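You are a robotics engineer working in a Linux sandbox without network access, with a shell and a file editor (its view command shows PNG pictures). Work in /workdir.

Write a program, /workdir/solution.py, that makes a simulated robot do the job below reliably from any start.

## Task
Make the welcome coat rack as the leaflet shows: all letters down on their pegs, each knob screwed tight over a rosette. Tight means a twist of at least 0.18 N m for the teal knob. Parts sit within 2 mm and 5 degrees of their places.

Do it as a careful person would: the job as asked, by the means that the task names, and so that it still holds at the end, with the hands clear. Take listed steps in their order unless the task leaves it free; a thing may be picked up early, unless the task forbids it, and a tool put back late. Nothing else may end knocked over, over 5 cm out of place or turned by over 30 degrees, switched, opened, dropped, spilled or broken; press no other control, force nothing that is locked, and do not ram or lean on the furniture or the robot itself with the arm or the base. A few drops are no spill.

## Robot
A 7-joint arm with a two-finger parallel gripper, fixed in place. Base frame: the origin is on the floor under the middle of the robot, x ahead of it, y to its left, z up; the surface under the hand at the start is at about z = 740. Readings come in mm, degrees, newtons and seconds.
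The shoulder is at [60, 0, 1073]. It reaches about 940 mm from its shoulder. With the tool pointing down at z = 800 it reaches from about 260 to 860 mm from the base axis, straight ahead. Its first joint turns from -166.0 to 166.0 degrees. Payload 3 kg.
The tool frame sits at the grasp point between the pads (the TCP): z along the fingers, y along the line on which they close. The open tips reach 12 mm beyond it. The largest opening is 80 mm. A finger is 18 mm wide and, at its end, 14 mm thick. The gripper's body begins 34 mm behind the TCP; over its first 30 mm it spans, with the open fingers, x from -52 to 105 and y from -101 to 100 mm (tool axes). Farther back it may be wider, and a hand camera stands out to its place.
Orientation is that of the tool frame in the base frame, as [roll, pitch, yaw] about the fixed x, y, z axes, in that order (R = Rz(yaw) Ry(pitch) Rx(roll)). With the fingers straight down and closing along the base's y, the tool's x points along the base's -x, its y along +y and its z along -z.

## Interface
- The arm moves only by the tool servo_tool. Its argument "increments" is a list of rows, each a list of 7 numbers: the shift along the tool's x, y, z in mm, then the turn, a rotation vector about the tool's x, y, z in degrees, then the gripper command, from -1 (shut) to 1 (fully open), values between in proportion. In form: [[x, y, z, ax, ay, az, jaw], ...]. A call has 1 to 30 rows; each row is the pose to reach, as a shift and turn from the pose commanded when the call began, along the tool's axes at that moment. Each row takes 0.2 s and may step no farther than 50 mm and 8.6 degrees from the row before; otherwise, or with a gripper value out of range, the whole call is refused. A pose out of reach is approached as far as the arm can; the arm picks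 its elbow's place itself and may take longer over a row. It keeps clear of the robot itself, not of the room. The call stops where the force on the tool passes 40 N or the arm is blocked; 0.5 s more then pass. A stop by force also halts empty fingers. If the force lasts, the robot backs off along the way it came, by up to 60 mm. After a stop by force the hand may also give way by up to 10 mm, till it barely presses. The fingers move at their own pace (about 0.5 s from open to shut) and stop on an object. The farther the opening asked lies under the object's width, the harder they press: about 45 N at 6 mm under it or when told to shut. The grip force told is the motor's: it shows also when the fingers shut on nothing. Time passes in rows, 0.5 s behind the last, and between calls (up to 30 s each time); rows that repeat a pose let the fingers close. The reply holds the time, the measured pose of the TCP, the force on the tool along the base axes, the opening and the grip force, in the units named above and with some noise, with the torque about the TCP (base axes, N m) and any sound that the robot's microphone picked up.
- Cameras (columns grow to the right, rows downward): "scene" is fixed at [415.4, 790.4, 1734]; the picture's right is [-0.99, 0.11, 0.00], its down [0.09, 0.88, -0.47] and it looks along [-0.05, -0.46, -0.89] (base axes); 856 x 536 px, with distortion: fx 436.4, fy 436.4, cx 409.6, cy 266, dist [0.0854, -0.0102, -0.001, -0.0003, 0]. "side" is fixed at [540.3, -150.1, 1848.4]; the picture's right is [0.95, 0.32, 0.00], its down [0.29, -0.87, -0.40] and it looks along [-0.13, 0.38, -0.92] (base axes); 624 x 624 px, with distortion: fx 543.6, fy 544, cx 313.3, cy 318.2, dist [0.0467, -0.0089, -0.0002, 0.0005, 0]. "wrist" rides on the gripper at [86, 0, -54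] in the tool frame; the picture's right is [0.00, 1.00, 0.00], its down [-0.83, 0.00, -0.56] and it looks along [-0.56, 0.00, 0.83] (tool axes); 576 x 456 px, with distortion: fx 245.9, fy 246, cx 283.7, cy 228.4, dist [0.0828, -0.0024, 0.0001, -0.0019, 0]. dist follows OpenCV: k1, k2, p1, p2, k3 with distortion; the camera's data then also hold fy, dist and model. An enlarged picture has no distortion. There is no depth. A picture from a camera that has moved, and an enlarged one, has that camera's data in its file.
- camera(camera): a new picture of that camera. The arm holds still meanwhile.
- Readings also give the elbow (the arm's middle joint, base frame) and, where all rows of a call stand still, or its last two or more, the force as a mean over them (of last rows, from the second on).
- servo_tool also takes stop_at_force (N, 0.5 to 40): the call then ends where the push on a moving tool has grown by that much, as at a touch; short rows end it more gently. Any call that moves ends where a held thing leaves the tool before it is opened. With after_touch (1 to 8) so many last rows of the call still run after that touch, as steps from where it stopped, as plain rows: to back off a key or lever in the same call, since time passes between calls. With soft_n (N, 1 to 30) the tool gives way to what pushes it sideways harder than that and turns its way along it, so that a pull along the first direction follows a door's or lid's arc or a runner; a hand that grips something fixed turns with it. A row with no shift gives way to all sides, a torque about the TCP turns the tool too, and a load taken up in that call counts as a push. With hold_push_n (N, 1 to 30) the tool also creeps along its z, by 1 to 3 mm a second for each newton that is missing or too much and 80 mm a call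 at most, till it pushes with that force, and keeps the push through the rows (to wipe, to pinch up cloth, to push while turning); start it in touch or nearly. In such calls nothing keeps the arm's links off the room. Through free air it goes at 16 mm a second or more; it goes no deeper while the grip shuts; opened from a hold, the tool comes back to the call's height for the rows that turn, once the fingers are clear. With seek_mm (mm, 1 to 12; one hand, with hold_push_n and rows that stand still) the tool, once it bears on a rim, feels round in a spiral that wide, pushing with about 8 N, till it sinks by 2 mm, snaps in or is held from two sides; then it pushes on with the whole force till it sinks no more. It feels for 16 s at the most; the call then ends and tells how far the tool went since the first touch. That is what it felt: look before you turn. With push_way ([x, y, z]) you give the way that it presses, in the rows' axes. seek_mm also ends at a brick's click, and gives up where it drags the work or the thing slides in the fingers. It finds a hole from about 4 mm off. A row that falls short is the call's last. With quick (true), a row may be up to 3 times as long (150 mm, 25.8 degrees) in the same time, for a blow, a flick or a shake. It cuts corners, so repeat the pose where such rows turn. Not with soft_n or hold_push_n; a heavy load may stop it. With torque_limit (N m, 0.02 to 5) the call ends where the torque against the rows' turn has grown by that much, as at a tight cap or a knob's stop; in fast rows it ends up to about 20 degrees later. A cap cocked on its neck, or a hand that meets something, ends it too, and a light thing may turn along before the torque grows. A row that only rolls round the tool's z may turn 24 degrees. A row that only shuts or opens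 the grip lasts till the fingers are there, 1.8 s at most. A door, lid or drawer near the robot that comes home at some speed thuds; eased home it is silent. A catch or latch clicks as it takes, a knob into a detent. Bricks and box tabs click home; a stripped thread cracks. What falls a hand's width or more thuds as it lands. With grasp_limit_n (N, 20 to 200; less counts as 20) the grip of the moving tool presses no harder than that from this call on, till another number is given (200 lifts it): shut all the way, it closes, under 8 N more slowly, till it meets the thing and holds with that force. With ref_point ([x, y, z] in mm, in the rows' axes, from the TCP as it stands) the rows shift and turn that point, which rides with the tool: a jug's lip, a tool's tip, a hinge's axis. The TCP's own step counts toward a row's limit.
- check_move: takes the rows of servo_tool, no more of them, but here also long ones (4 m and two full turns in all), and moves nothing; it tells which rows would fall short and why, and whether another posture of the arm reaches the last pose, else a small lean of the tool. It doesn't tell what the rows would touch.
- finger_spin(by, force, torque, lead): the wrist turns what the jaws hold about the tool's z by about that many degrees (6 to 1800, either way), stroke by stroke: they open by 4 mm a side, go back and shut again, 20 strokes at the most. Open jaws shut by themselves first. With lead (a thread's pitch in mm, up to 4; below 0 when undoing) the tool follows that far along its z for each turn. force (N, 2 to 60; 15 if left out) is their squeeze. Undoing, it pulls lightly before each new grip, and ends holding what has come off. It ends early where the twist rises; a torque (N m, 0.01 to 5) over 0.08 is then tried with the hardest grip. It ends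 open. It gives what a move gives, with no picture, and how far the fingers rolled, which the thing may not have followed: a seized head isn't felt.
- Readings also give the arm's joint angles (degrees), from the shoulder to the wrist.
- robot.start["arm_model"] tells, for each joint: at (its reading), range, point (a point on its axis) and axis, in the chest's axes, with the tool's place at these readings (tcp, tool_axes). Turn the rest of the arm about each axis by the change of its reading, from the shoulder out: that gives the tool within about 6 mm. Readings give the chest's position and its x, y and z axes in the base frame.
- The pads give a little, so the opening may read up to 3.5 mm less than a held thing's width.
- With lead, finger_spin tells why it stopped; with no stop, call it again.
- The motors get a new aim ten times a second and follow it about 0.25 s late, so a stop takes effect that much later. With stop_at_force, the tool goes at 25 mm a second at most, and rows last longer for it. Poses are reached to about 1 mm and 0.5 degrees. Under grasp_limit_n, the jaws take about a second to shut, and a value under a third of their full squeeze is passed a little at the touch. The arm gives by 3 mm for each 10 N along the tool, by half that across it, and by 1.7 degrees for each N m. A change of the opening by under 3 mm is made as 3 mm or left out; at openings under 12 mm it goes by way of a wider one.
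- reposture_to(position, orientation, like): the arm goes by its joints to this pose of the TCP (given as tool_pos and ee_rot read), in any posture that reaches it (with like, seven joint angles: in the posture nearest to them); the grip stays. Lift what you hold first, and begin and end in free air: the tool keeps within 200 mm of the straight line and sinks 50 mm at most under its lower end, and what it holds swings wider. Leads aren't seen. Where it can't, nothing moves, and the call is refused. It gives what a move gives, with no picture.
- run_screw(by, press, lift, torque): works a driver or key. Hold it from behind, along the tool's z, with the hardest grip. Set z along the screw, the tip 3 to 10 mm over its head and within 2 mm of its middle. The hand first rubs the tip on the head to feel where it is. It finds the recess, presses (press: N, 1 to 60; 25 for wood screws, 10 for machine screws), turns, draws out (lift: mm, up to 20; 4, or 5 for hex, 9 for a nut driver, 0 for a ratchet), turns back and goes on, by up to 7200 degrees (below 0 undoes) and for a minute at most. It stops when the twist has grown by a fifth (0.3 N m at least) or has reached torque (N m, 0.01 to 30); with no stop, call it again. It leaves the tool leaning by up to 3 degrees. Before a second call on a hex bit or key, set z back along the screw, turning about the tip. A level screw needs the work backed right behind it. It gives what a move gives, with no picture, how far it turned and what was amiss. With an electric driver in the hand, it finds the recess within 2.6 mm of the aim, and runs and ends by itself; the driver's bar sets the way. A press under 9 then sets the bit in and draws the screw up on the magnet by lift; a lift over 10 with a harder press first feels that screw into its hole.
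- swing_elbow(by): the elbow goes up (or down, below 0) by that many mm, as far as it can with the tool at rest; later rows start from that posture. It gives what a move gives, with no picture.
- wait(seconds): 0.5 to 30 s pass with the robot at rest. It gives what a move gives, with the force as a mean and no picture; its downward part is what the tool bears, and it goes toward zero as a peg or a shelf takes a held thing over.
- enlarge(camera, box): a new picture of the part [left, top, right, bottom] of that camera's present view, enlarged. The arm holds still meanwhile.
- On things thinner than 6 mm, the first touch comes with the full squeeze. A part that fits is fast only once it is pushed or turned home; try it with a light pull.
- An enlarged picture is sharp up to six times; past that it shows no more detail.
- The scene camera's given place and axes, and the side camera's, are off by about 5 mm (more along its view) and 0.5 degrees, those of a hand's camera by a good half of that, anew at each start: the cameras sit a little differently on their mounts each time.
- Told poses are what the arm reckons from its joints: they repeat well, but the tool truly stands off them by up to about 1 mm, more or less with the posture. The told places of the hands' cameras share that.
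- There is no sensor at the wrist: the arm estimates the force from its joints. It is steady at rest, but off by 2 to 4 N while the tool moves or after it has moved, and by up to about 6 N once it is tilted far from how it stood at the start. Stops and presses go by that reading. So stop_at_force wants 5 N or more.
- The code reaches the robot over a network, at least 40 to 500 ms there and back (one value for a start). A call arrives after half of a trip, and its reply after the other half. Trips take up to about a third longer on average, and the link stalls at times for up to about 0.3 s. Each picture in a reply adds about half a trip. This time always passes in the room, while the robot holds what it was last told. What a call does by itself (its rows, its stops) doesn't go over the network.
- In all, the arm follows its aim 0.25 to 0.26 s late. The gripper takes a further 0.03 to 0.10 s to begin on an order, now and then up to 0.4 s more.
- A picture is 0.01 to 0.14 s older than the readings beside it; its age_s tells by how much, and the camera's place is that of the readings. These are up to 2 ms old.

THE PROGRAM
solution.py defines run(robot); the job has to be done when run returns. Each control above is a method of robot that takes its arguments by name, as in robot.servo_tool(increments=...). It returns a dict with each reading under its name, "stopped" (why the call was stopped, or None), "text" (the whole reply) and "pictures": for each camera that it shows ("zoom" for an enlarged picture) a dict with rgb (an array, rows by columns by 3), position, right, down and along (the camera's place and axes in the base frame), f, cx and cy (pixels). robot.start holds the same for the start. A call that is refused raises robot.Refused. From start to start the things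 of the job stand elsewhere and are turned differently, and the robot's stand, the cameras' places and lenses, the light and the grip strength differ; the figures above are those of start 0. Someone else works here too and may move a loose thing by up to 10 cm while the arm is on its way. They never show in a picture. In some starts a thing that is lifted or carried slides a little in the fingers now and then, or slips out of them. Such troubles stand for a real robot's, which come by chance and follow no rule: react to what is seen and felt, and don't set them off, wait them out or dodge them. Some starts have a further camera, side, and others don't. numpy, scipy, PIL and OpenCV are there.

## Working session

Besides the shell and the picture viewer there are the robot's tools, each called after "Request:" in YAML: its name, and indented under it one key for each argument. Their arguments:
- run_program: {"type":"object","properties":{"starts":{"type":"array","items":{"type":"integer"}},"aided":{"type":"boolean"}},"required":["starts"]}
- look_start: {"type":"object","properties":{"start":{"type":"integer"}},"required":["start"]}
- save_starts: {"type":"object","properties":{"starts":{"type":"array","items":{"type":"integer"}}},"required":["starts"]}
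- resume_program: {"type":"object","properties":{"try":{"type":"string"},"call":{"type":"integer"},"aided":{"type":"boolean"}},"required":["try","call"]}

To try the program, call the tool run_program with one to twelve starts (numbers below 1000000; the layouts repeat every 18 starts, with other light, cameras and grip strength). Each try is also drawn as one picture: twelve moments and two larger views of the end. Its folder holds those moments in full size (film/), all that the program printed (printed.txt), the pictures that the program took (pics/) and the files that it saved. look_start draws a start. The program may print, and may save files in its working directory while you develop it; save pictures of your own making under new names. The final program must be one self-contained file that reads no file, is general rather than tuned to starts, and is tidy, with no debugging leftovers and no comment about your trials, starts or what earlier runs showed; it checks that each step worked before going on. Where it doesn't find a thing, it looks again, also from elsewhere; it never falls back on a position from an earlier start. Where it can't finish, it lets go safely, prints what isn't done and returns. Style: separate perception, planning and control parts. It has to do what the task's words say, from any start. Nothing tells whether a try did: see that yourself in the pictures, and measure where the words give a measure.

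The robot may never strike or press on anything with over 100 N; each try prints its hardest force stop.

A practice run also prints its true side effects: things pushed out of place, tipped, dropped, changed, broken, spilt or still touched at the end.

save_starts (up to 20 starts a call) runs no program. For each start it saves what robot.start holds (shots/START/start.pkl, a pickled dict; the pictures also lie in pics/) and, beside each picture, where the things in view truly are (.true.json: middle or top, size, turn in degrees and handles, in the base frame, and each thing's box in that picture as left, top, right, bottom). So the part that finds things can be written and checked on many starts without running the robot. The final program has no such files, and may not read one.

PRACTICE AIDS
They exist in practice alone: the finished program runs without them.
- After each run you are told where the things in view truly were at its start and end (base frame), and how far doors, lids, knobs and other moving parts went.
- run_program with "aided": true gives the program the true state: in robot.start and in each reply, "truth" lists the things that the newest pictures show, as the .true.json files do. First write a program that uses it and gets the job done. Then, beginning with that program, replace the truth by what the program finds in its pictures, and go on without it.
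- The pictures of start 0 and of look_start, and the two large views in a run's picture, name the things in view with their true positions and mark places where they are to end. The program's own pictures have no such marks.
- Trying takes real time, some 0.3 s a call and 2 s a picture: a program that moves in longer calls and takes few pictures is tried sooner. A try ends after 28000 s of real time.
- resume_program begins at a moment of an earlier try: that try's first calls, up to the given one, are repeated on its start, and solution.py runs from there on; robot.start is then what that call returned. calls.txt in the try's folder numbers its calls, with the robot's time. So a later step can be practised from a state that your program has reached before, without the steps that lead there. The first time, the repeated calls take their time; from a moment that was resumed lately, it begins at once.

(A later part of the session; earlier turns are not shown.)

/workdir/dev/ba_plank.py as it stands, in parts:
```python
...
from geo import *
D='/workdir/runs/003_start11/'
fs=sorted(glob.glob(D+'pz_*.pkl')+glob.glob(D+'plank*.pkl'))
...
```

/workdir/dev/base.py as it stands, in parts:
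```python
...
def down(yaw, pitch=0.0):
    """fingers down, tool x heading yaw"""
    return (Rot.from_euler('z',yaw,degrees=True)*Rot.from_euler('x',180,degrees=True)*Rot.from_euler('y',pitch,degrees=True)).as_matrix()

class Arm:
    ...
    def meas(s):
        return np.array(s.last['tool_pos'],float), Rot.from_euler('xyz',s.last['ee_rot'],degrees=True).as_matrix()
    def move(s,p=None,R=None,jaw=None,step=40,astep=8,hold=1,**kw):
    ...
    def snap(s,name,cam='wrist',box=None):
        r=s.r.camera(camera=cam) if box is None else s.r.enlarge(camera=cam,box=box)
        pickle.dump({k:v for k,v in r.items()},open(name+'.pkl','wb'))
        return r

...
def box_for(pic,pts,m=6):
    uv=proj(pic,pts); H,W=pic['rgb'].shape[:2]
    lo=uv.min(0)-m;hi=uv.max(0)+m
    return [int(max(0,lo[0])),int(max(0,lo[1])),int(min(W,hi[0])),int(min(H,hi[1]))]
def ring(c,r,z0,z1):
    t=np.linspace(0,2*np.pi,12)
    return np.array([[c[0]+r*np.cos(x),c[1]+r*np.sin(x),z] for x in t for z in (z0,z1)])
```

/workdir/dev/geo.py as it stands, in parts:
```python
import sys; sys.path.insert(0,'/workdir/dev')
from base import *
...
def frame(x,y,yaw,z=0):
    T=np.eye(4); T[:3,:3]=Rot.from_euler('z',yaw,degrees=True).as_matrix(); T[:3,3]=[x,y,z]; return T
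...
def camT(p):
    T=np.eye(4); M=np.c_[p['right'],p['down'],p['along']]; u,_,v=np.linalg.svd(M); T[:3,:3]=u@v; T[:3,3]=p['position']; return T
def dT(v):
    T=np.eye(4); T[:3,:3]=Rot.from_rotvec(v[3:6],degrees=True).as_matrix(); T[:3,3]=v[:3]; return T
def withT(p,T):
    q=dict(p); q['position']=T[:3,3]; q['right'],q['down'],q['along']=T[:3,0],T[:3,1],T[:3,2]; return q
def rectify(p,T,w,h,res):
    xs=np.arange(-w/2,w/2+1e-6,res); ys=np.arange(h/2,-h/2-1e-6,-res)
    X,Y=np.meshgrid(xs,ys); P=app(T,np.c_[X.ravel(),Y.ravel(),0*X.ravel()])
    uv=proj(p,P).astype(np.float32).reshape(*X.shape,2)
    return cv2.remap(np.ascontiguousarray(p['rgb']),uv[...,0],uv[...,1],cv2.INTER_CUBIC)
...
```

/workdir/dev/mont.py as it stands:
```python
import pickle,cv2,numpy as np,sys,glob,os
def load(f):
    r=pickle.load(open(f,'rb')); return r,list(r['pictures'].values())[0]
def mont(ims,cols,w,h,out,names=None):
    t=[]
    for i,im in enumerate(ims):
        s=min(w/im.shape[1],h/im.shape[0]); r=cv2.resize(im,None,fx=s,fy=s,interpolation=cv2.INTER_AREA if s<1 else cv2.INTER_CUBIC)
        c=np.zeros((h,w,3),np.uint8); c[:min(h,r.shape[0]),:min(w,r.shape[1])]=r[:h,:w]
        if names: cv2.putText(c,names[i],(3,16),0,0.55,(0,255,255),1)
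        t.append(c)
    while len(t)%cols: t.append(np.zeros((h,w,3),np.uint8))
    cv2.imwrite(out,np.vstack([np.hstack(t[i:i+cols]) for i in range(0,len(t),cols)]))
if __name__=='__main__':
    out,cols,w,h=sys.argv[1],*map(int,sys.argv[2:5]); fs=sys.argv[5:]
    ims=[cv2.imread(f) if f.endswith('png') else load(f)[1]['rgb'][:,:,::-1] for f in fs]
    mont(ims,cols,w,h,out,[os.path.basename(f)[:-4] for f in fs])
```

View /tmp/a.png

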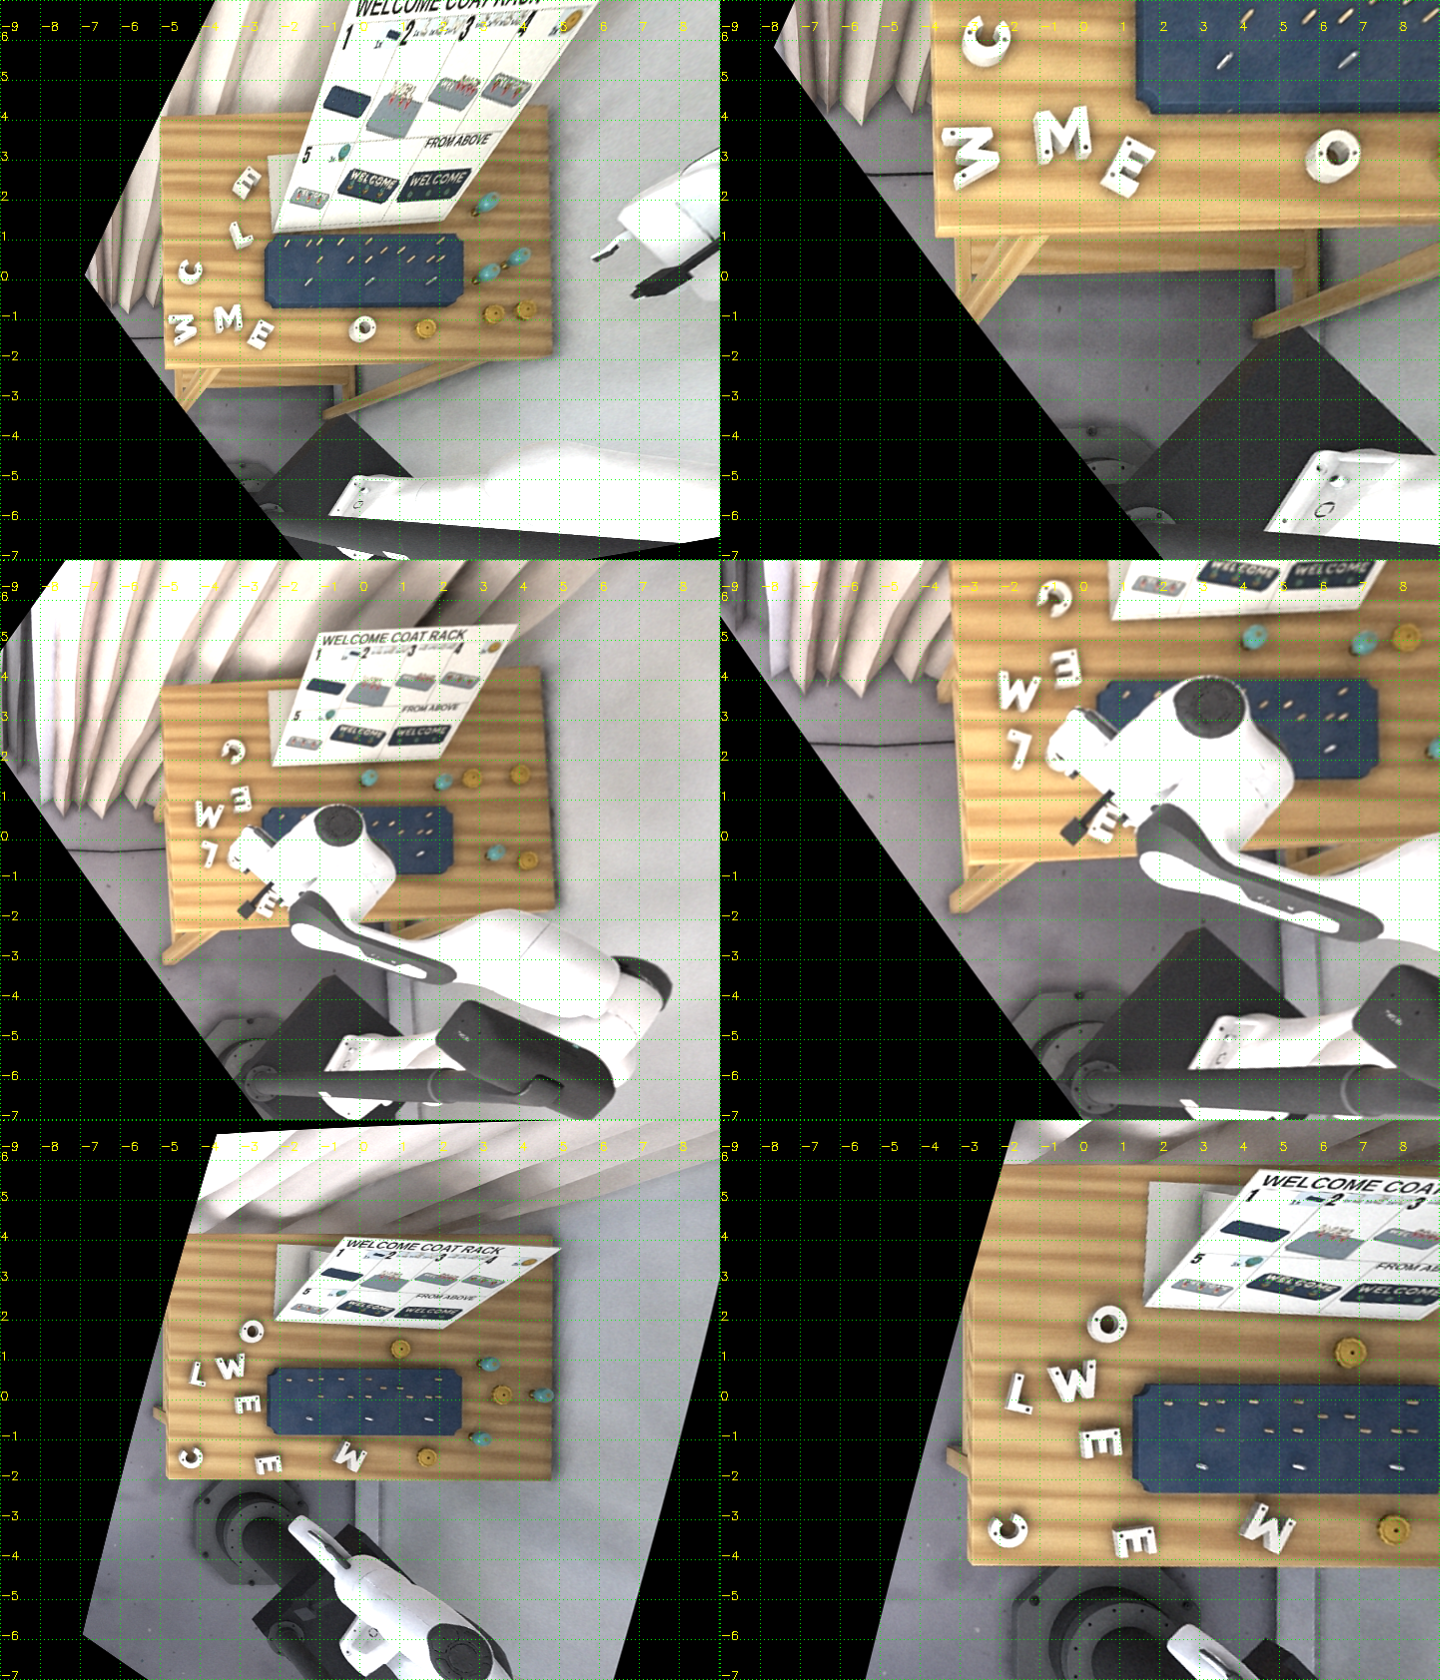

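```bash
cd /workdir; cat dev/base.py > solution.py; cat >> solution.py <<'E'
def run(robot):
    a=Arm(robot)
    sd=robot.start['pictures']['side']
    P=np.array([150,430,1040.])
    for yaw in (180,270,360):
        a.move(P,down(yaw),hold=3,jaw=1)
        pickle.dump(a.meas(),open(f'pose_{yaw}.pk','wb'))
        a.snap(f'h_{yaw}','side',box_for(sd,ring(P,120,1020,1150)))
        a.snap(f'w_{yaw}','side',box_for(sd,ring(P,200,1020,1380)))
        a.move(jaw=-1,hold=4)
        a.snap(f'c_{yaw}','side',box_for(sd,ring(P,50,1020,1090)))
    a.move([350,300,950],down(230),hold=3,jaw=-1)
    def show(t): 
        p,R=a.meas(); print(t,(p-a.p).round(2),Rot.from_matrix(R@a.R.T).as_rotvec(degrees=True).round(2),a.last['ft_force'],a.last['moment'])
    show('arrive')
    for d in ([0,0,0],[.3,0,0],[.3,0,0],[.3,0,0],[-.3,0,0],[-.3,0,0],[-.3,0,0],[0,.3,0],[0,.3,0],[0,-.6,0],[0,-1,0],[0,0,-10],[0,0,-10],[0,0,10],[0,0,10],[5,0,0],[-5,0,0],[0,5,0],[0,-5,0],[0,0,-100]):
        a.move(a.p+d,hold=1); show(d)
        a.move(hold=1); show('   hold')
    # wall
    F=Rot.from_euler('z',-45,degrees=True).as_matrix()
    W=lambda x,y,z: F@np.array([x,y,0])+[460,389,z]
    a.move(W(250,-100,950),down(135),hold=2)
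    a.snap('edge0')
    a.move(W(330,-100,900),down(135,-45),hold=2)
    a.snap('edge1')
    a.move(W(430,-100,900),hold=2)
    r=a.move(W(560,-100,900),step=10,stop_at_force=6); print(r['text'])
    print(F.T@(a.meas()[0]-[460,389,0]))
    a.move(W(400,-100,900),hold=2)
E
python3 -c "
import sys; sys.path.insert(0,'dev')
from base import *
print(down(135,-45)[:,2])"
```

```text
[ 0.5        -0.5        -0.70710678]
```

Request:
run_program:
  starts: [17]
  aided: true

```text
start 17: the program ran to its end; ended at 76 s after 63 calls; force stops 1, the hardest at 40 N; side effects: none; picture: runs/004_start17/film.png
truly, at the start (base frame, mm): blue plank middle [460.0, 389.0, 761.0], turned -45.0 degrees; wooden w letter middle [367.0, 709.0, 748.0], turned -42.0 degrees; wooden e letter middle [64.0, 577.0, 748.0], turned 162.0 degrees; wooden l letter middle [228.0, 591.0, 748.0], turned -173.0 degrees; wooden c letter middle [454.0, 598.0, 748.0], turned 37.0 degrees; wooden o letter middle [153.0, 511.0, 748.0], turned 13.0 degrees; wooden m letter middle [271.0, 379.0, 748.0], turned 74.0 degrees; wooden e letter middle [113.0, 665.0, 748.0], turned 129.0 degrees; gilt rosette middle [384.0, 278.0, 745.0], turned -1.0 degrees; gilt rosette middle [694.0, 229.0, 745.0], turned 146.0 degrees; gilt rosette middle [902.0, 194.0, 745.0], turned 115.0 degrees; teal knob middle [483.0, 173.0, 758.0], turned 36.0 degrees; teal knob middle [799.0, 241.0, 758.0], turned -114.0 degrees; teal knob middle [744.0, 73.0, 758.0], turned 151.0 degrees
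truly, at the end (base frame, mm): blue plank middle [460.0, 389.0, 761.0], turned -45.0 degrees; wooden w letter middle [367.0, 709.0, 748.0], turned -42.0 degrees; wooden e letter middle [64.0, 577.0, 748.0], turned 162.0 degrees; wooden l letter middle [228.0, 591.0, 748.0], turned -173.0 degrees; wooden c letter middle [454.0, 598.0, 748.0], turned 37.0 degrees; wooden o letter middle [153.0, 511.0, 748.0], turned 13.0 degrees; wooden m letter middle [271.0, 379.0, 748.0], turned 74.0 degrees; wooden e letter middle [113.0, 665.0, 748.0], turned 129.0 degrees; gilt rosette middle [384.0, 278.0, 745.0], turned -1.0 degrees; gilt rosette middle [694.0, 229.0, 745.0], turned 146.0 degrees; gilt rosette middle [902.0, 194.0, 745.0], turned 115.0 degrees; teal knob middle [483.0, 173.0, 758.0], turned 36.0 degrees; teal knob middle [799.0, 241.0, 758.0], turned -114.0 degrees; teal knob middle [744.0, 73.0, 758.0], turned 151.0 degrees
old [ 0.3 -0.3  0.1] [-0.01  0.14  0.1 ] [-0.6, -0.6, 0.1] [0.01, -0.09, 0.04]
[0, 0, 10] [ 0.5 -0.3  0.6] [-0.01  0.14  0.1 ] [0.0, -0.7, -1.1] [0.16, 0.09, 0.06]
   hold [ 0.4 -0.3  0.3] [-0.01  0.14  0.1 ] [0.0, -0.6, -1.0] [0.15, 0.09, 0.06]
[0, 0, 10] [ 0.2 -0.3  0.4] [-0.01  0.14  0.1 ] [-1.3, -0.3, -1.2] [-0.17, -0.04, -0.01]
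   hold [ 0.2 -0.3  0.2] [-0.01  0.14  0.1 ] [-1.0, -0.2, -1.0] [-0.17, -0.01, -0.01]
[5, 0, 0] [-0.1 -0.1 -0.2] [-0.01  0.14  0.1 ] [0.4, -0.2, 0.4] [0.01, 0.18, -0.01]
   hold [-0.1  0.   0. ] [-0.01  0.14  0.1 ] [0.2, -0.1, 0.3] [0.0, 0.17, -0.01]
[-5, 0, 0] [ 0.2 -0.3  0.4] [-0.01  0.14  0.1 ] [-0.3, -0.7, -0.3] [0.03, 0.14, 0.09]
   hold [ 0.2 -0.3  0.3] [-0.01  0.14  0.1 ] [-0.2, -0.5, -0.3] [0.01, 0.17, 0.09]
[0, 5, 0] [-0.3 -0.6 -0.1] [-0.01  0.14  0.1 ] [0.3, -2.7, -1.2] [0.31, 0.05, 0.1]
   hold [-0.2 -0.6  0. ] [-0.01  0.14  0.1 ] [0.1, -2.4, -1.3] [0.29, 0.01, 0.11]
[0, -5, 0] [0.4 0.  0.2] [-0.01  0.14  0.1 ] [-1.6, 0.4, 0.2] [0.04, -0.09, -0.11]
   hold [0.3 0.  0.1] [-0.01  0.14  0.1 ] [-1.3, 0.5, 0.1] [0.02, -0.06, -0.1]
[0, 0, -100] [ 0.2 -0.4  0.2] [-0.01  0.14  0.1 ] [0.3, -1.8, 0.6] [0.29, 0.07, -0.06]
   hold [ 0.1 -0.3  0.3] [-0.01  0.14  0.1 ] [0.4, -1.9, 0.6] [0.29, 0.08, -0.06]
STOP time: 74.7
tool_pos: [731.9, -24.6, 900.4]
ee_rot: [-179.8, 45.1, 135.4]
ft_force: [0.6, -0.4, -0.8]
moment: [0.03, 0.13, -0.2]
finger_gap: 0.0
grip_force: 0.0
joint angles: [48.7, 41.7, -53.2, 117.7, -34.0, 7.5, 89.5]
elbow: [273.0, 142.0, 1276.3]
joints allow a turn about the tool's z of: [100.0, -320.0]
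chest position: [0.0, -0.0, 1073.1]
chest axes: [[1.0, 0.0, 0.0001], [0.0, 1.0, 0.0], [-0.0001, 0.0, 1.0]]
stops so far: 1, the hardest at 40 N
stopped in row 7: the force on the tool passed its limit at 40 N (the readings are from after the stop); the commanded pose is now the measured one
time: 74.7
tool_pos: [731.9, -24.6, 900.4]
ee_rot: [-179.8, 45.1, 135.4]
ft_force: [0.6, -0.4, -0.8]
moment: [0.03, 0.13, -0.2]
finger_gap: 0.0
grip_force: 0.0
joint angles: [48.7, 41.7, -53.2, 117.7, -34.0, 7.5, 89.5]
elbow: [273.0, 142.0, 1276.3]
joints allow a turn about the tool's z of: [100.0, -320.0]
chest position: [0.0, -0.0, 1073.1]
chest axes: [[1.0, 0.0, 0.0001], [0.0, 1.0, 0.0], [-0.0001, 0.0, 1.0]]
stops so far: 1, the hardest at 40 N
stopped in row 7: the force on the tool passed its limit at 40 N (the readings are from after the stop); the commanded pose is now the measured one
[ 484.7216985  -100.19703089  900.4       ]
```

```bash
cd /workdir; head -28 runs/004_start17/printed.txt; cat > /tmp/t.py <<'E'
import sys; sys.path.insert(0,'/workdir/dev'); sys.path.insert(0,'/workdir')
from geo import *
D='/workdir/runs/004_start17/'
def plane(name,yaw,ax,w,h,zc,res,g):
    r,p=load(D+f'{name}_{yaw}.pkl'); P,R=pickle.load(open(D+f'pose_{yaw}.pk','rb'))
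    T=np.eye(4); T[:3,0]=R[:,ax]; T[:3,1]=-R[:,2]; T[:3,2]=np.cross(T[:3,0],T[:3,1]); T[:3,3]=P-zc*R[:,2]
    im=rectify(p,T,w,h,res).copy()
    for x in range(-(w//2//g)*g,w//2+1,g):
        u=int(round((x+w/2)/res)); im[::4,u:u+1]=(0,255,0); cv2.putText(im,str(x),(u,30),0,0.4,(255,255,0))
    for y in range(-2*g,400,g):
        v=int(round((zc+h/2-y)/res))
        if v>=0: im[v:v+1,::4]=(0,255,0); cv2.putText(im,str(y),(0,v),0,0.4,(255,255,0))
    return im[...,::-1]
ims=[plane('h',270,0,240,160,50,0.28,20),plane('h',360,1,240,160,50,0.28,20),plane('c',270,0,100,70,20,0.12,10),plane('c',360,1,100,70,20,0.12,10),plane('w',270,0,520,360,160,0.6,50),plane('w',360,1,520,360,160,0.6,50)]
mont(ims,2,860,572,'/tmp/a.png')
E
python3 /tmp/t.py
```

```text
arrive [ 0.1 -0.5  0.2] [-0.01  0.14  0.1 ] [-1.4, -0.8, -0.8] [0.0, -0.12, 0.13]
[0, 0, 0] [ 0.1 -0.5  0.2] [-0.01  0.14  0.1 ] [-1.4, -0.7, -0.8] [-0.01, -0.11, 0.12]
   hold [ 0.1 -0.5  0.2] [-0.01  0.14  0.1 ] [-1.3, -0.8, -0.7] [0.01, -0.11, 0.12]
[0.3, 0, 0] [ 0.6 -0.1  0. ] [-0.01  0.14  0.1 ] [-1.1, -1.3, -0.8] [0.09, -0.06, 0.09]
   hold [ 0.6 -0.1  0.1] [-0.01  0.14  0.1 ] [-1.1, -1.2, -0.8] [0.07, -0.04, 0.09]
[0.3, 0, 0] [ 0.3 -0.1  0.1] [-0.01  0.14  0.1 ] [-1.0, -1.1, -1.0] [0.06, -0.03, 0.09]
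   hold [ 0.3 -0.1  0.1] [-0.01  0.14  0.1 ] [-0.9, -1.1, -0.7] [0.07, -0.04, 0.09]
[0.3, 0, 0] [-0.1 -0.1  0.1] [-0.01  0.14  0.1 ] [-1.1, -1.2, -0.9] [0.08, -0.05, 0.1]
   hold [-0.1 -0.1  0.1] [-0.01  0.14  0.1 ] [-1.0, -1.2, -0.8] [0.08, -0.03, 0.09]
[-0.3, 0, 0] [ 0.3 -0.1  0.1] [-0.01  0.14  0.1 ] [-1.0, -1.2, -0.8] [0.08, -0.04, 0.09]
   hold [ 0.3 -0.1  0.1] [-0.01  0.14  0.1 ] [-0.9, -1.2, -1.1] [0.07, -0.04, 0.1]
[-0.3, 0, 0] [ 0.6 -0.1  0.1] [-0.01  0.14  0.1 ] [-0.9, -1.1, -0.6] [0.08, -0.03, 0.08]
   hold [ 0.6 -0.1  0.1] [-0.01  0.14  0.1 ] [-1.1, -1.2, -0.8] [0.06, -0.05, 0.09]
[-0.3, 0, 0] [ 0.9 -0.1  0.1] [-0.01  0.14  0.1 ] [-1.1, -1.1, -0.8] [0.06, -0.05, 0.09]
   hold [ 0.9 -0.1  0.1] [-0.01  0.14  0.1 ] [-1.0, -1.1, -0.8] [0.07, -0.04, 0.09]
[0, 0.3, 0] [ 0.9 -0.4  0.1] [-0.01  0.14  0.1 ] [-1.2, -1.3, -0.9] [0.08, -0.05, 0.1]
   hold [ 0.9 -0.4  0.1] [-0.01  0.14  0.1 ] [-1.2, -1.2, -1.0] [0.08, -0.05, 0.08]
[0, 0.3, 0] [0.4 0.2 0.4] [-0.01  0.14  0.1 ] [-1.4, -1.1, -0.9] [0.07, 0.03, 0.02]
   hold [0.4 0.2 0.4] [-0.01  0.14  0.1 ] [-1.6, -1.3, -0.6] [0.08, 0.01, 0.03]
[0, -0.6, 0] [ 0.1 -0.4  0.4] [-0.01  0.14  0.1 ] [-1.0, -0.3, -0.2] [-0.03, -0.05, 0.26]
   hold [ 0.  -0.3  0.3] [-0.01  0.14  0.1 ] [-1.2, -0.3, -0.2] [-0.02, -0.08, 0.25]
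[0, -1, 0] [ 0.4 -0.5  0.5] [-0.01  0.14  0.1 ] [-0.8, -0.4, 0.3] [0.05, 0.04, 0.19]
   hold [ 0.4 -0.4  0.4] [-0.01  0.14  0.1 ] [-0.7, -0.5, 0.3] [0.06, 0.04, 0.19]
[0, 0, -10] [ 0.3 -0.4  0.1] [-0.01  0.14  0.1 ] [0.1, -1.1, 1.7] [0.33, 0.0, -0.05]
   hold [ 0.4 -0.4  0.2] [-0.01  0.14  0.1 ] [-0.1, -0.8, 1.8] [0.31, -0.01, -0.06]
[0, 0, -10] [ 0.2 -0.4  0. ] [-0.01  0.14  0.1 ] [-0.5, -0.7, 0.0] [0.03, -0.07, 0.05]
   hold [ 0.3 -0.3  0.1] [-0.01  0.14  0.1 ] [-0.6, -0.6, 0.1] [0.01, -0.09, 0.04]
[0, 0, 10] [ 0.5 -0.3  0.6] [-0.01  0.14  0.1 ] [0.0, -0.7, -1.1] [0.16, 0.09, 0.06]
```

View /tmp/a.png

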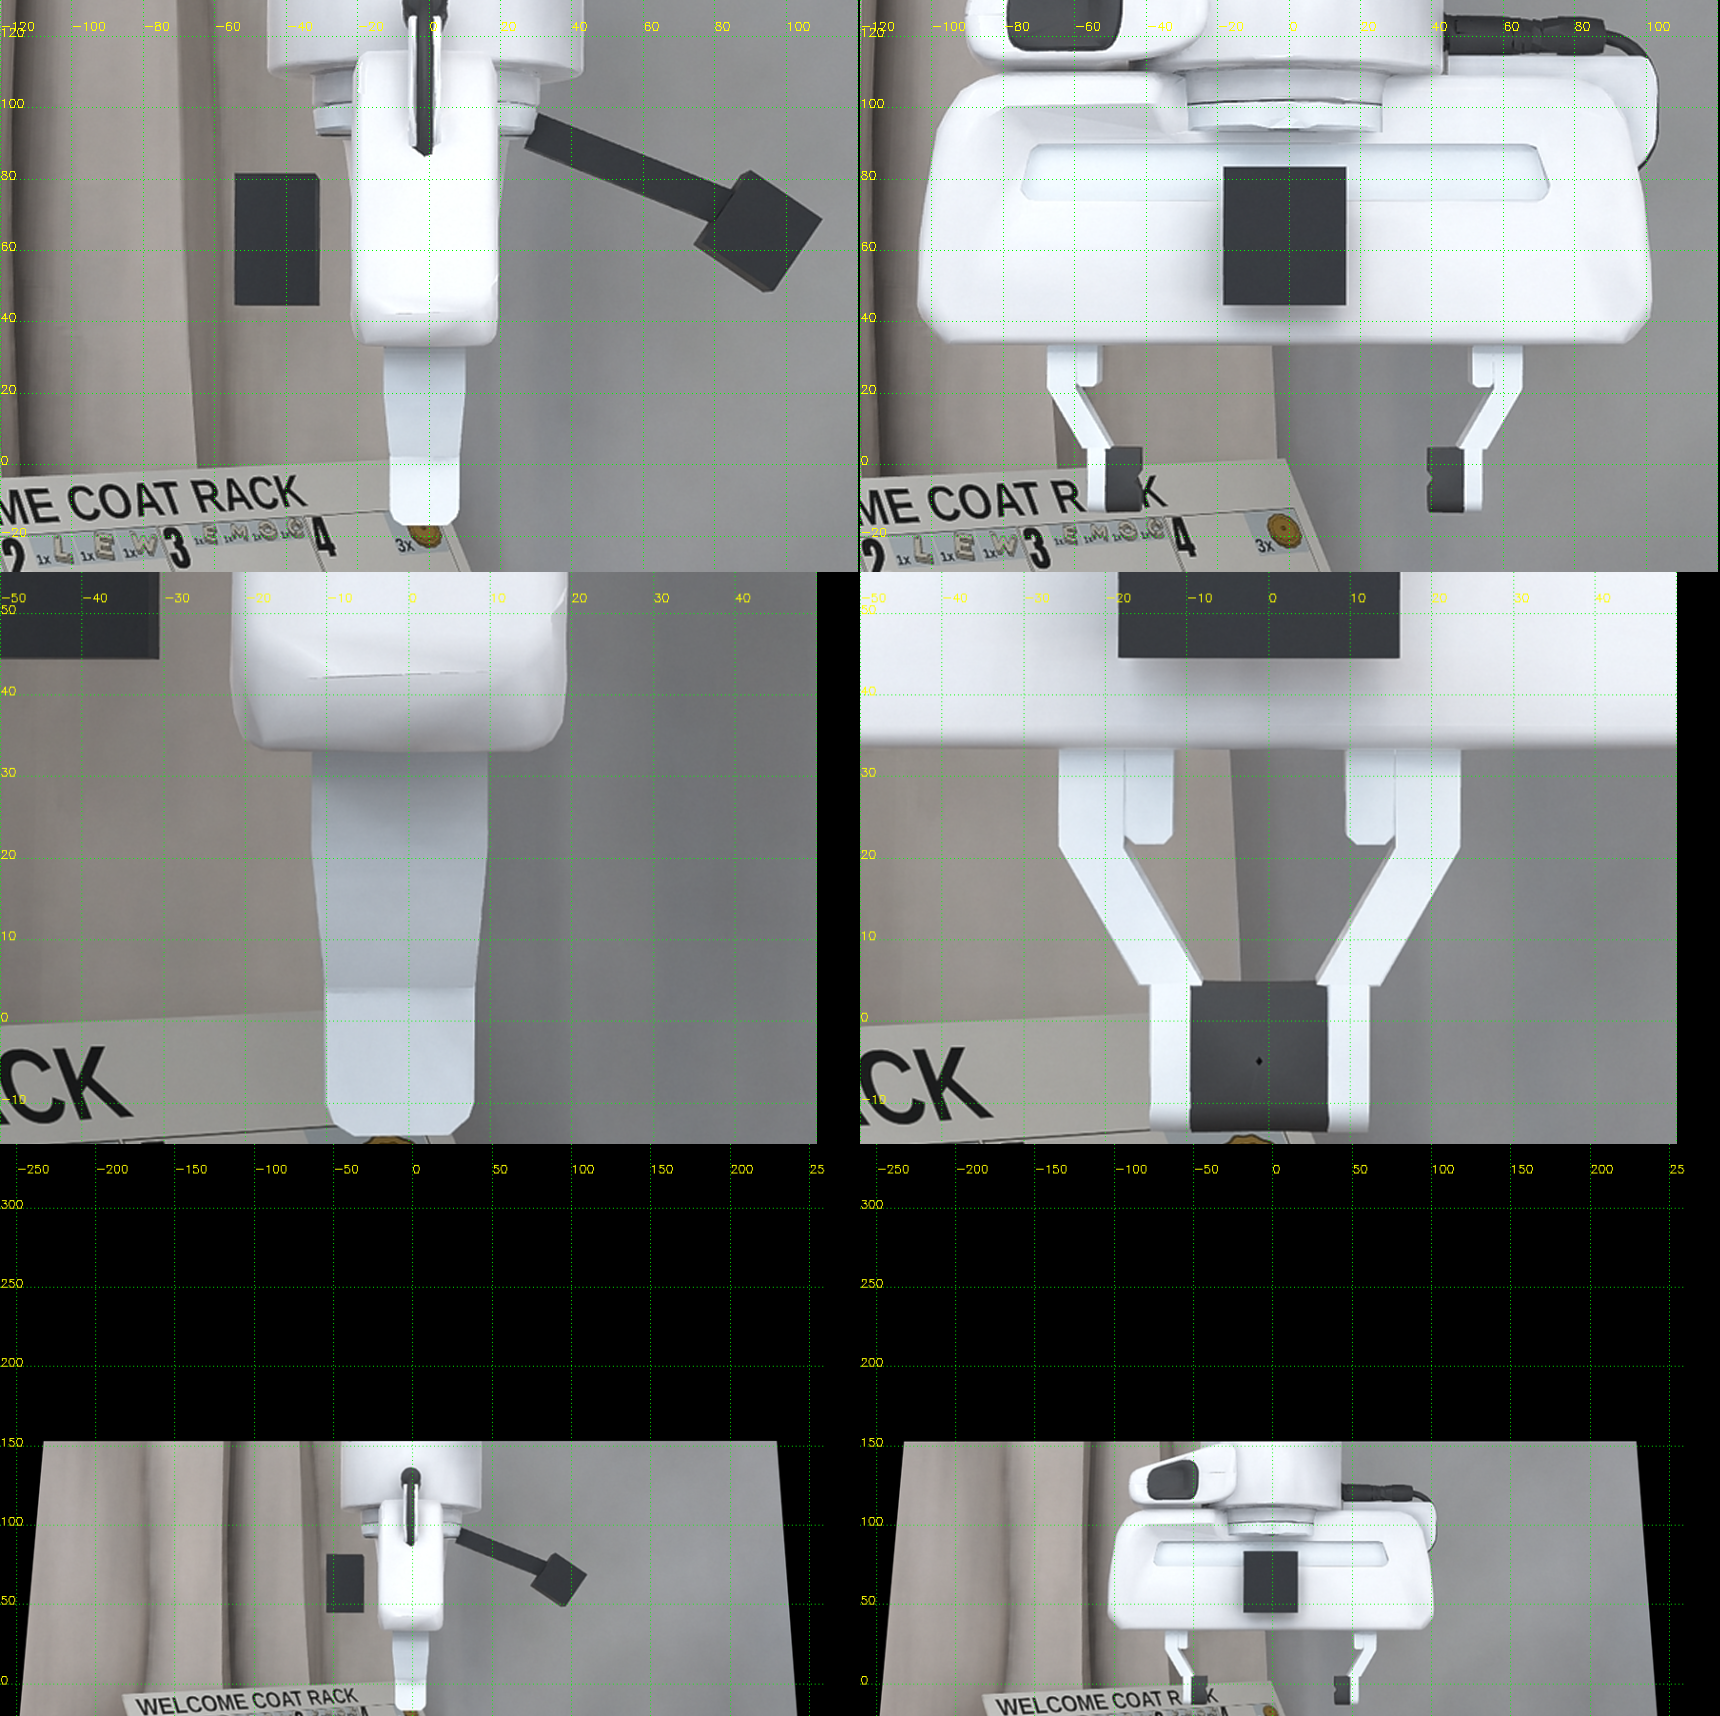

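```bash
cd /workdir; cat > /tmp/t.py <<'E'
import sys; sys.path.insert(0,'/workdir/dev')
from geo import *
D='/workdir/runs/003_start11/'
he=np.array([ 1.43,0.84,1.4,-0.09,-0.27,-0.04])
def L(n):
    r,p=load(D+n+'.pkl'); return withT(p,camT(p)@dT(he))
def grid(im,w,h,res,g,yo=0):
    im=im.copy()
    for x in range(-(w//2//g)*g,w//2+1,g):
        u=int(round((x+w/2)/res)); im[::6,u:u+1]=(0,255,0); cv2.putText(im,str(x),(u,12),0,0.4,(255,255,0))
    for y in range(-40,60,g):
        v=int(round((yo+h/2-y)/res))
        if v>=0: im[v:v+1,::6]=(0,255,0); cv2.putText(im,str(y),(0,v),0,0.4,(255,255,0))
    return im[...,::-1]
ims=[]
for z in (746.5,748,750):
    st=[rectify(L(f'R_{i}'),frame(472,-226,80,z),56,56,0.1) for i in (0,1,2,3)]
    ims.append(grid(np.clip(np.mean(st,0)*1.4,0,255).astype(np.uint8),56,56,0.1,5))
for z in (773,775.5):
    st=[rectify(L(f'K_{i}'),frame(559,-250,0,z),56,56,0.1) for i in (0,1,2,3)]
    ims.append(grid(np.clip(np.mean(st,0)*1.4,0,255).astype(np.uint8),56,56,0.1,5))
p=L('K_4'); T=np.eye(4); T[:3,0]=p['right']; T[:3,1]=[0,0,1]; T[:3,2]=np.cross(T[:3,0],T[:3,1]); T[:3,3]=[559,-250,758]
ims.append(grid(rectify(p,T,56,56,0.1),56,56,0.1,5,18))
mont(ims,3,561,561,'/tmp/a.png')
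E
python3 /tmp/t.py
```

```text
(no output)
```

View /tmp/a.png

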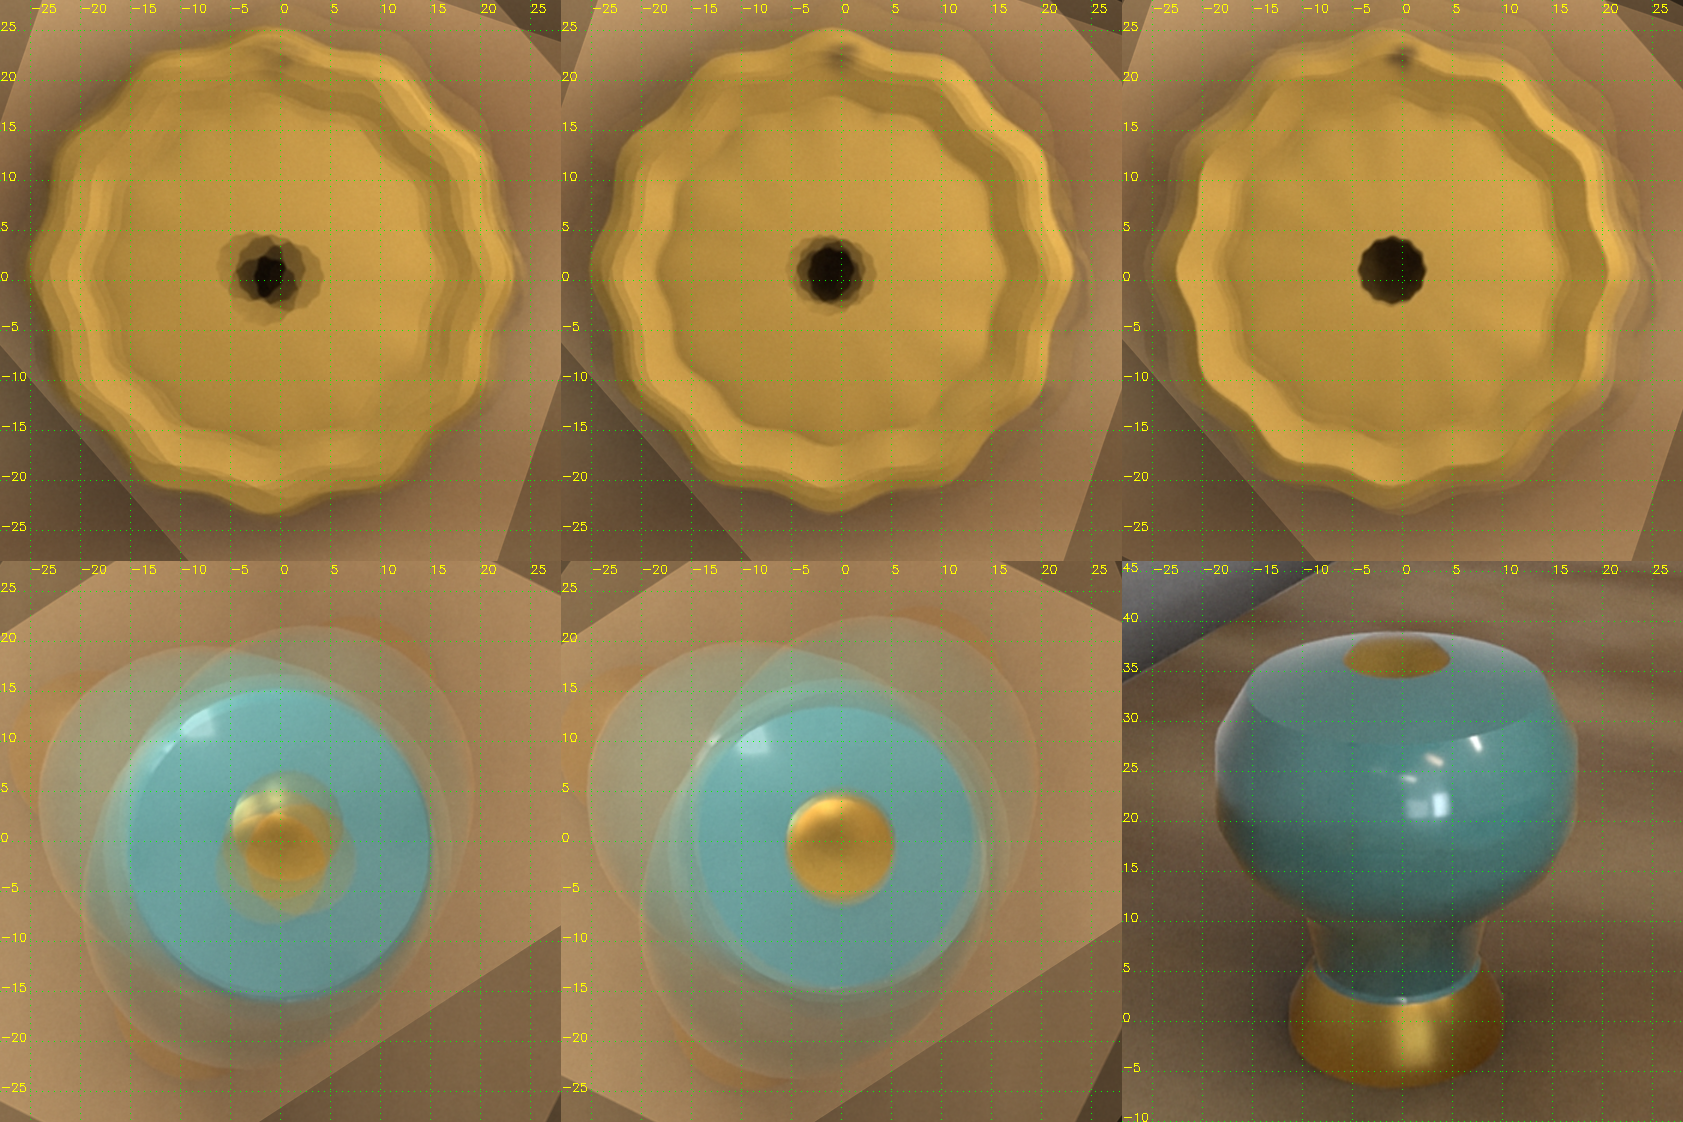

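```bash
cd /workdir; python3 - <<'E'
import pickle,numpy as np
x,fs=pickle.load(open('dev/ba_plank.pkl','rb')); xy=x[6:40].reshape(17,2); print(xy[14:].mean(0))
E
cat dev/base.py > solution.py; cat >> solution.py <<'E'
def frame(x,y,yaw,z=0):
    T=np.eye(4); T[:3,:3]=Rot.from_euler('z',yaw,degrees=True).as_matrix(); T[:3,3]=[x,y,z]; return T
def yawof(T): return math.degrees(math.atan2(T[1,0],T[0,0]))
def az(p): return math.degrees(math.atan2(p[1],p[0]-60))
def rel(yaw,p): return (yaw-az(p)-45)%360+45
def run(robot):
    a=Arm(robot)
    PL=frame(536,85,-89)@frame(0.27,-41.0,-0.166)@frame(0,41,0)
    def go(p,yaw,**kw):
        r0=rel(yawof(a.R),a.p); r1=rel(yaw,p); p0=a.p.copy(); p=np.array(p,float)
        n=int(abs(r1-r0)//150)+1
        for k in range(1,n+1):
            q=p0+(p-p0)*k/n
            r=a.move(q,down(az(q)+r0+(r1-r0)*k/n),**kw)
        return r
    def fix(p):
        for i in range(3):
            e=np.array(p)-a.meas()[0]
            if np.linalg.norm(e[:2])<0.3: break
            a.move(a.p+e+[0,0,2],hold=0); a.move(a.p-[0,0,2],hold=1)
    def snap(n,box=None):
        r=a.snap(n,box=box); pickle.dump(a.last,open(n+'.pk','wb'))
    def show(t): print(t,a.last['tool_pos'],a.last['ft_force'],a.last['moment'],a.last['finger_gap'],a.last['grip_force'],[l for l in a.last['text'].split('\n')[10:] if 'chest' not in l and 'joints allow' not in l])
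    J=lambda g:g/40-1
    L=[('W',frame(499,466,29)@frame(-1.06,18.64,-0.11)@frame(0,-18.5,0),-168.5,-21.75),
       ('E',frame(340,417,-3)@frame(-14.3,-.73,-.28)@frame(14,0,0),-103,-4),
       ('L',frame(378,584,95)@frame(-12.58,22.73,-.2)@frame(12.25,-21.5,0),-54.75,-11),
       ('C',frame(595,524,-20)@frame(2,-1.07,-.53),-.5,0),
       ('O',frame(463,565,69)@frame(-.69,.5,.29),56.5,0),
       ('M',frame(380,146,35)@frame(-1.59,-21.3,-.43)@frame(0,21.5,0),123.5,-23)]
    for n,T,sx,gx in L:
        G=T@frame(gx,0,0); H=PL@frame(sx+gx,35,0)
        flip=0 if 70<rel(yawof(G),G[:3,3])<380 else 180
        g=G[:2,3];h=H[:2,3]
        a.move([*a.p[:2],830]); go([*g,830],yawof(G)+flip,jaw=J(70))
        a.move([*g,785]); snap(n+'_pre'); snap(n+'_prez',[150,110,426,330])
        a.move([*g,755.5]); a.move(jaw=-1,hold=4); show(n+' grip'); snap(n+'_grip',[130,200,446,450])
        a.move([*g,815]); show('lift'); go([*h,815],yawof(H)+flip)
        a.move([*h,800]); fix([*h,800]); show('hover'); snap(n+'_hov'); snap(n+'_hovz',[130,200,446,450])
        for z in (794,792,790,788,784,780,778.5,777.5,776.5,775.5):
            a.move([*a.p[:2],z],step=1,hold=2); show(f'  z{z}')
            if a.last['ft_force'][2]>12 or a.last['stopped']: break
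        a.move(jaw=J(66),hold=3); show('open'); a.move(a.p+[0,0,30]); snap(n+'_done')
    for c,sx in (((472,-226),145),):
        H=PL@frame(sx,-41,0); h=H[:2,3]; g=np.array([472,-226])+Rot.from_euler('z',80,degrees=True).apply([-1,1,0])[:2]
        a.move([*a.p[:2],830]); go([*g,830],80+15+90,jaw=J(62))
        a.move([*g,785]); snap('R_pre'); snap('R_prez',[150,110,426,330])
        a.move([*g,754]); a.move(jaw=-1,hold=4); show('R grip'); snap('R_grip',[130,200,446,450])
        a.move([*g,820]); show('lift'); go([*h,820],yawof(H)-90)
        a.move([*h,808]); fix([*h,808]); show('hover'); snap('R_hov'); snap('R_hovz',[180,260,396,430])
        for z in (799,797,795,793,790,785,780,777,776,775,774):
            a.move([*a.p[:2],z],step=1,hold=2); show(f'  z{z}')
            if a.last['ft_force'][2]>12 or a.last['stopped']: break
        a.move(jaw=J(60),hold=3); show('open'); a.move(a.p+[0,0,40]); snap('R_done')
        g=np.array([559-.3,-250-.7])
        a.move([*a.p[:2],840]); go([*g,840],180,jaw=J(56))
        a.move([*g,800]); snap('K_pre'); snap('K_prez',[150,110,426,330])
        a.move([*g,768]); a.move(jaw=-1,hold=4); show('K grip'); snap('K_grip',[130,200,446,450])
        a.move([*g,835]); show('lift'); go([*h,835],yawof(H)-90)
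        a.move([*h,823]); fix([*h,823]); show('hover'); snap('K_hov'); snap('K_hovz',[180,230,396,400])
        for z in (813,811,810,809,808,807,806,805):
            a.move([*a.p[:2],z],step=1,hold=2); show(f'  z{z}')
            if a.last['ft_force'][2]>8 or a.last['stopped']: break
        snap('K_on',[180,230,396,400])
        for i in range(3):
            a.last=robot.finger_spin(by=360,lead=1.0,torque=0.25); print(a.last['text']); snap(f'K_spin{i}',[180,230,396,400])
E
```

```text
[  0.23136283 -41.21937335]
```

Request:
run_program:
  starts: [11]
  aided: true

```text
start 11: the program ran to its end; ended at 361 s after 246 calls; force stops 5, the hardest at 97 N; side effects: none; picture: runs/005_start11/film.png
truly, at the start (base frame, mm): blue plank middle [536.0, 85.0, 761.0], turned -89.0 degrees; wooden w letter middle [499.0, 466.0, 748.0], turned 29.0 degrees; wooden e letter middle [340.0, 417.0, 748.0], turned -3.0 degrees; wooden l letter middle [378.0, 584.0, 748.0], turned 95.0 degrees; wooden c letter middle [595.0, 524.0, 748.0], turned -20.0 degrees; wooden o letter middle [463.0, 565.0, 748.0], turned 69.0 degrees; wooden m letter middle [380.0, 146.0, 748.0], turned 35.0 degrees; wooden e letter middle [369.0, 260.0, 748.0], turned 109.0 degrees; gilt rosette middle [472.0, -226.0, 745.0], turned 80.0 degrees; gilt rosette middle [367.0, -211.0, 745.0], turned 154.0 degrees; gilt rosette middle [392.0, -16.0, 745.0], turned 128.0 degrees; teal knob middle [559.0, -250.0, 758.0], turned 136.0 degrees; teal knob middle [749.0, -240.0, 758.0], turned -52.0 degrees; teal knob middle [780.0, -107.0, 758.0], turned 55.0 degrees
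truly, at the end (base frame, mm): blue plank middle [549.0, 237.0, 761.0], turned -87.0 degrees; wooden w letter middle [578.0, 407.0, 770.0], turned -87.0 degrees; wooden e letter middle [580.0, 342.0, 770.0], turned -87.0 degrees; wooden l letter middle [595.0, 509.0, 764.0], turned -80.0 degrees; wooden c letter middle [595.0, 524.0, 748.0], turned -20.0 degrees; wooden o letter middle [463.0, 565.0, 748.0], turned 69.0 degrees; wooden m letter middle [372.0, 74.0, 748.0], turned 38.0 degrees; wooden e letter middle [369.0, 260.0, 748.0], turned 109.0 degrees; gilt rosette middle [498.0, -60.0, 745.0], turned 76.0 degrees; gilt rosette middle [367.0, -211.0, 745.0], turned 154.0 degrees; gilt rosette middle [392.0, -16.0, 745.0], turned 128.0 degrees; teal knob middle [497.0, -59.0, 768.0], turned -13.0 degrees; teal knob middle [749.0, -240.0, 758.0], turned -52.0 degrees; teal knob middle [780.0, -107.0, 758.0], turned 55.0 degrees; coat rack leaflet middle [861.0, 135.0, 873.0], turned -95.0 degrees
e hardest at 97 N']
  z809 [497.1, -61.5, 810.0] [-0.7, 0.6, -0.2] [-0.06, -0.02, 0.07] 34.8 37.3 ['hardest press of base, trunk or arm so far: 64 N', 'stops so far: 9, the hardest at 97 N']
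  z808 [497.3, -61.5, 808.7] [-0.7, 0.7, -0.2] [-0.08, -0.13, 0.04] 34.8 37.2 ['hardest press of base, trunk or arm so far: 64 N', 'stops so far: 9, the hardest at 97 N']
  z807 [497.3, -61.5, 807.6] [-0.8, 0.2, -0.5] [0.04, -0.14, -0.02] 34.8 37.0 ['hardest press of base, trunk or arm so far: 64 N', 'stops so far: 9, the hardest at 97 N']
  z806 [497.2, -61.4, 806.6] [-0.6, 0.5, 0.7] [-0.07, -0.11, 0.04] 34.8 36.9 ['hardest press of base, trunk or arm so far: 64 N', 'stops so far: 9, the hardest at 97 N']
  z805 [497.2, -61.4, 806.7] [-0.6, 0.5, 0.7] [-0.06, -0.11, 0.03] 34.8 37.4 ['hardest press of base, trunk or arm so far: 64 N', 'stops so far: 9, the hardest at 97 N']
time: 355.0
tool_pos: [498.6, -59.6, 803.2]
ee_rot: [179.9, 0.4, -149.5]
ft_force: [-0.7, -0.4, 1.7]
mean force: [-0.7, -0.33, 1.72]
moment: [-0.07, -0.08, 0.07]
finger_gap: 0.0
grip_force: 28.5
joint angles: [-9.2, 15.8, 1.3, 147.7, 0.0, 16.3, -38.5]
elbow: [224.1, -25.2, 1355.1]
chest position: [-0.1, -0.0, 1073.0]
chest axes: [[1.0, 0.0, 0.0], [0.0, 1.0, 0.0], [0.0, 0.0, 1.0]]
hardest press of base, trunk or arm so far: 64 N
stops so far: 9, the hardest at 97 N
fingers rolled: 150.0
strokes: 2
stopped: the grip shut on nothing
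time: 357.6
tool_pos: [498.6, -59.6, 803.2]
ee_rot: [179.9, 0.4, -149.5]
ft_force: [-0.7, -0.4, 1.7]
mean force: [-0.7, -0.34, 1.73]
moment: [-0.06, -0.08, 0.07]
finger_gap: 0.0
grip_force: 28.9
joint angles: [-9.2, 15.8, 1.3, 147.7, 0.0, 16.3, -38.5]
elbow: [224.1, -25.2, 1355.1]
chest position: [-0.1, -0.0, 1073.0]
chest axes: [[1.0, 0.0, 0.0], [0.0, 1.0, 0.0], [0.0, 0.0, 1.0]]
hardest press of base, trunk or arm so far: 64 N
stops so far: 9, the hardest at 97 N
fingers rolled: 0.0
strokes: 0
stopped: the jaws are shut, and hold nothing
time: 360.1
tool_pos: [498.6, -59.6, 803.2]
ee_rot: [179.9, 0.4, -149.5]
ft_force: [-0.8, -0.4, 1.7]
mean force: [-0.72, -0.37, 1.75]
moment: [-0.07, -0.08, 0.09]
finger_gap: 0.0
grip_force: 28.8
joint angles: [-9.2, 15.8, 1.3, 147.7, 0.0, 16.3, -38.5]
elbow: [224.1, -25.2, 1355.1]
chest position: [-0.1, -0.0, 1073.0]
chest axes: [[1.0, 0.0, 0.0], [0.0, 1.0, 0.0], [0.0, 0.0, 1.0]]
hardest press of base, trunk or arm so far: 64 N
stops so far: 9, the hardest at 97 N
fingers rolled: 0.0
strokes: 0
stopped: the jaws are shut, and hold nothing
```

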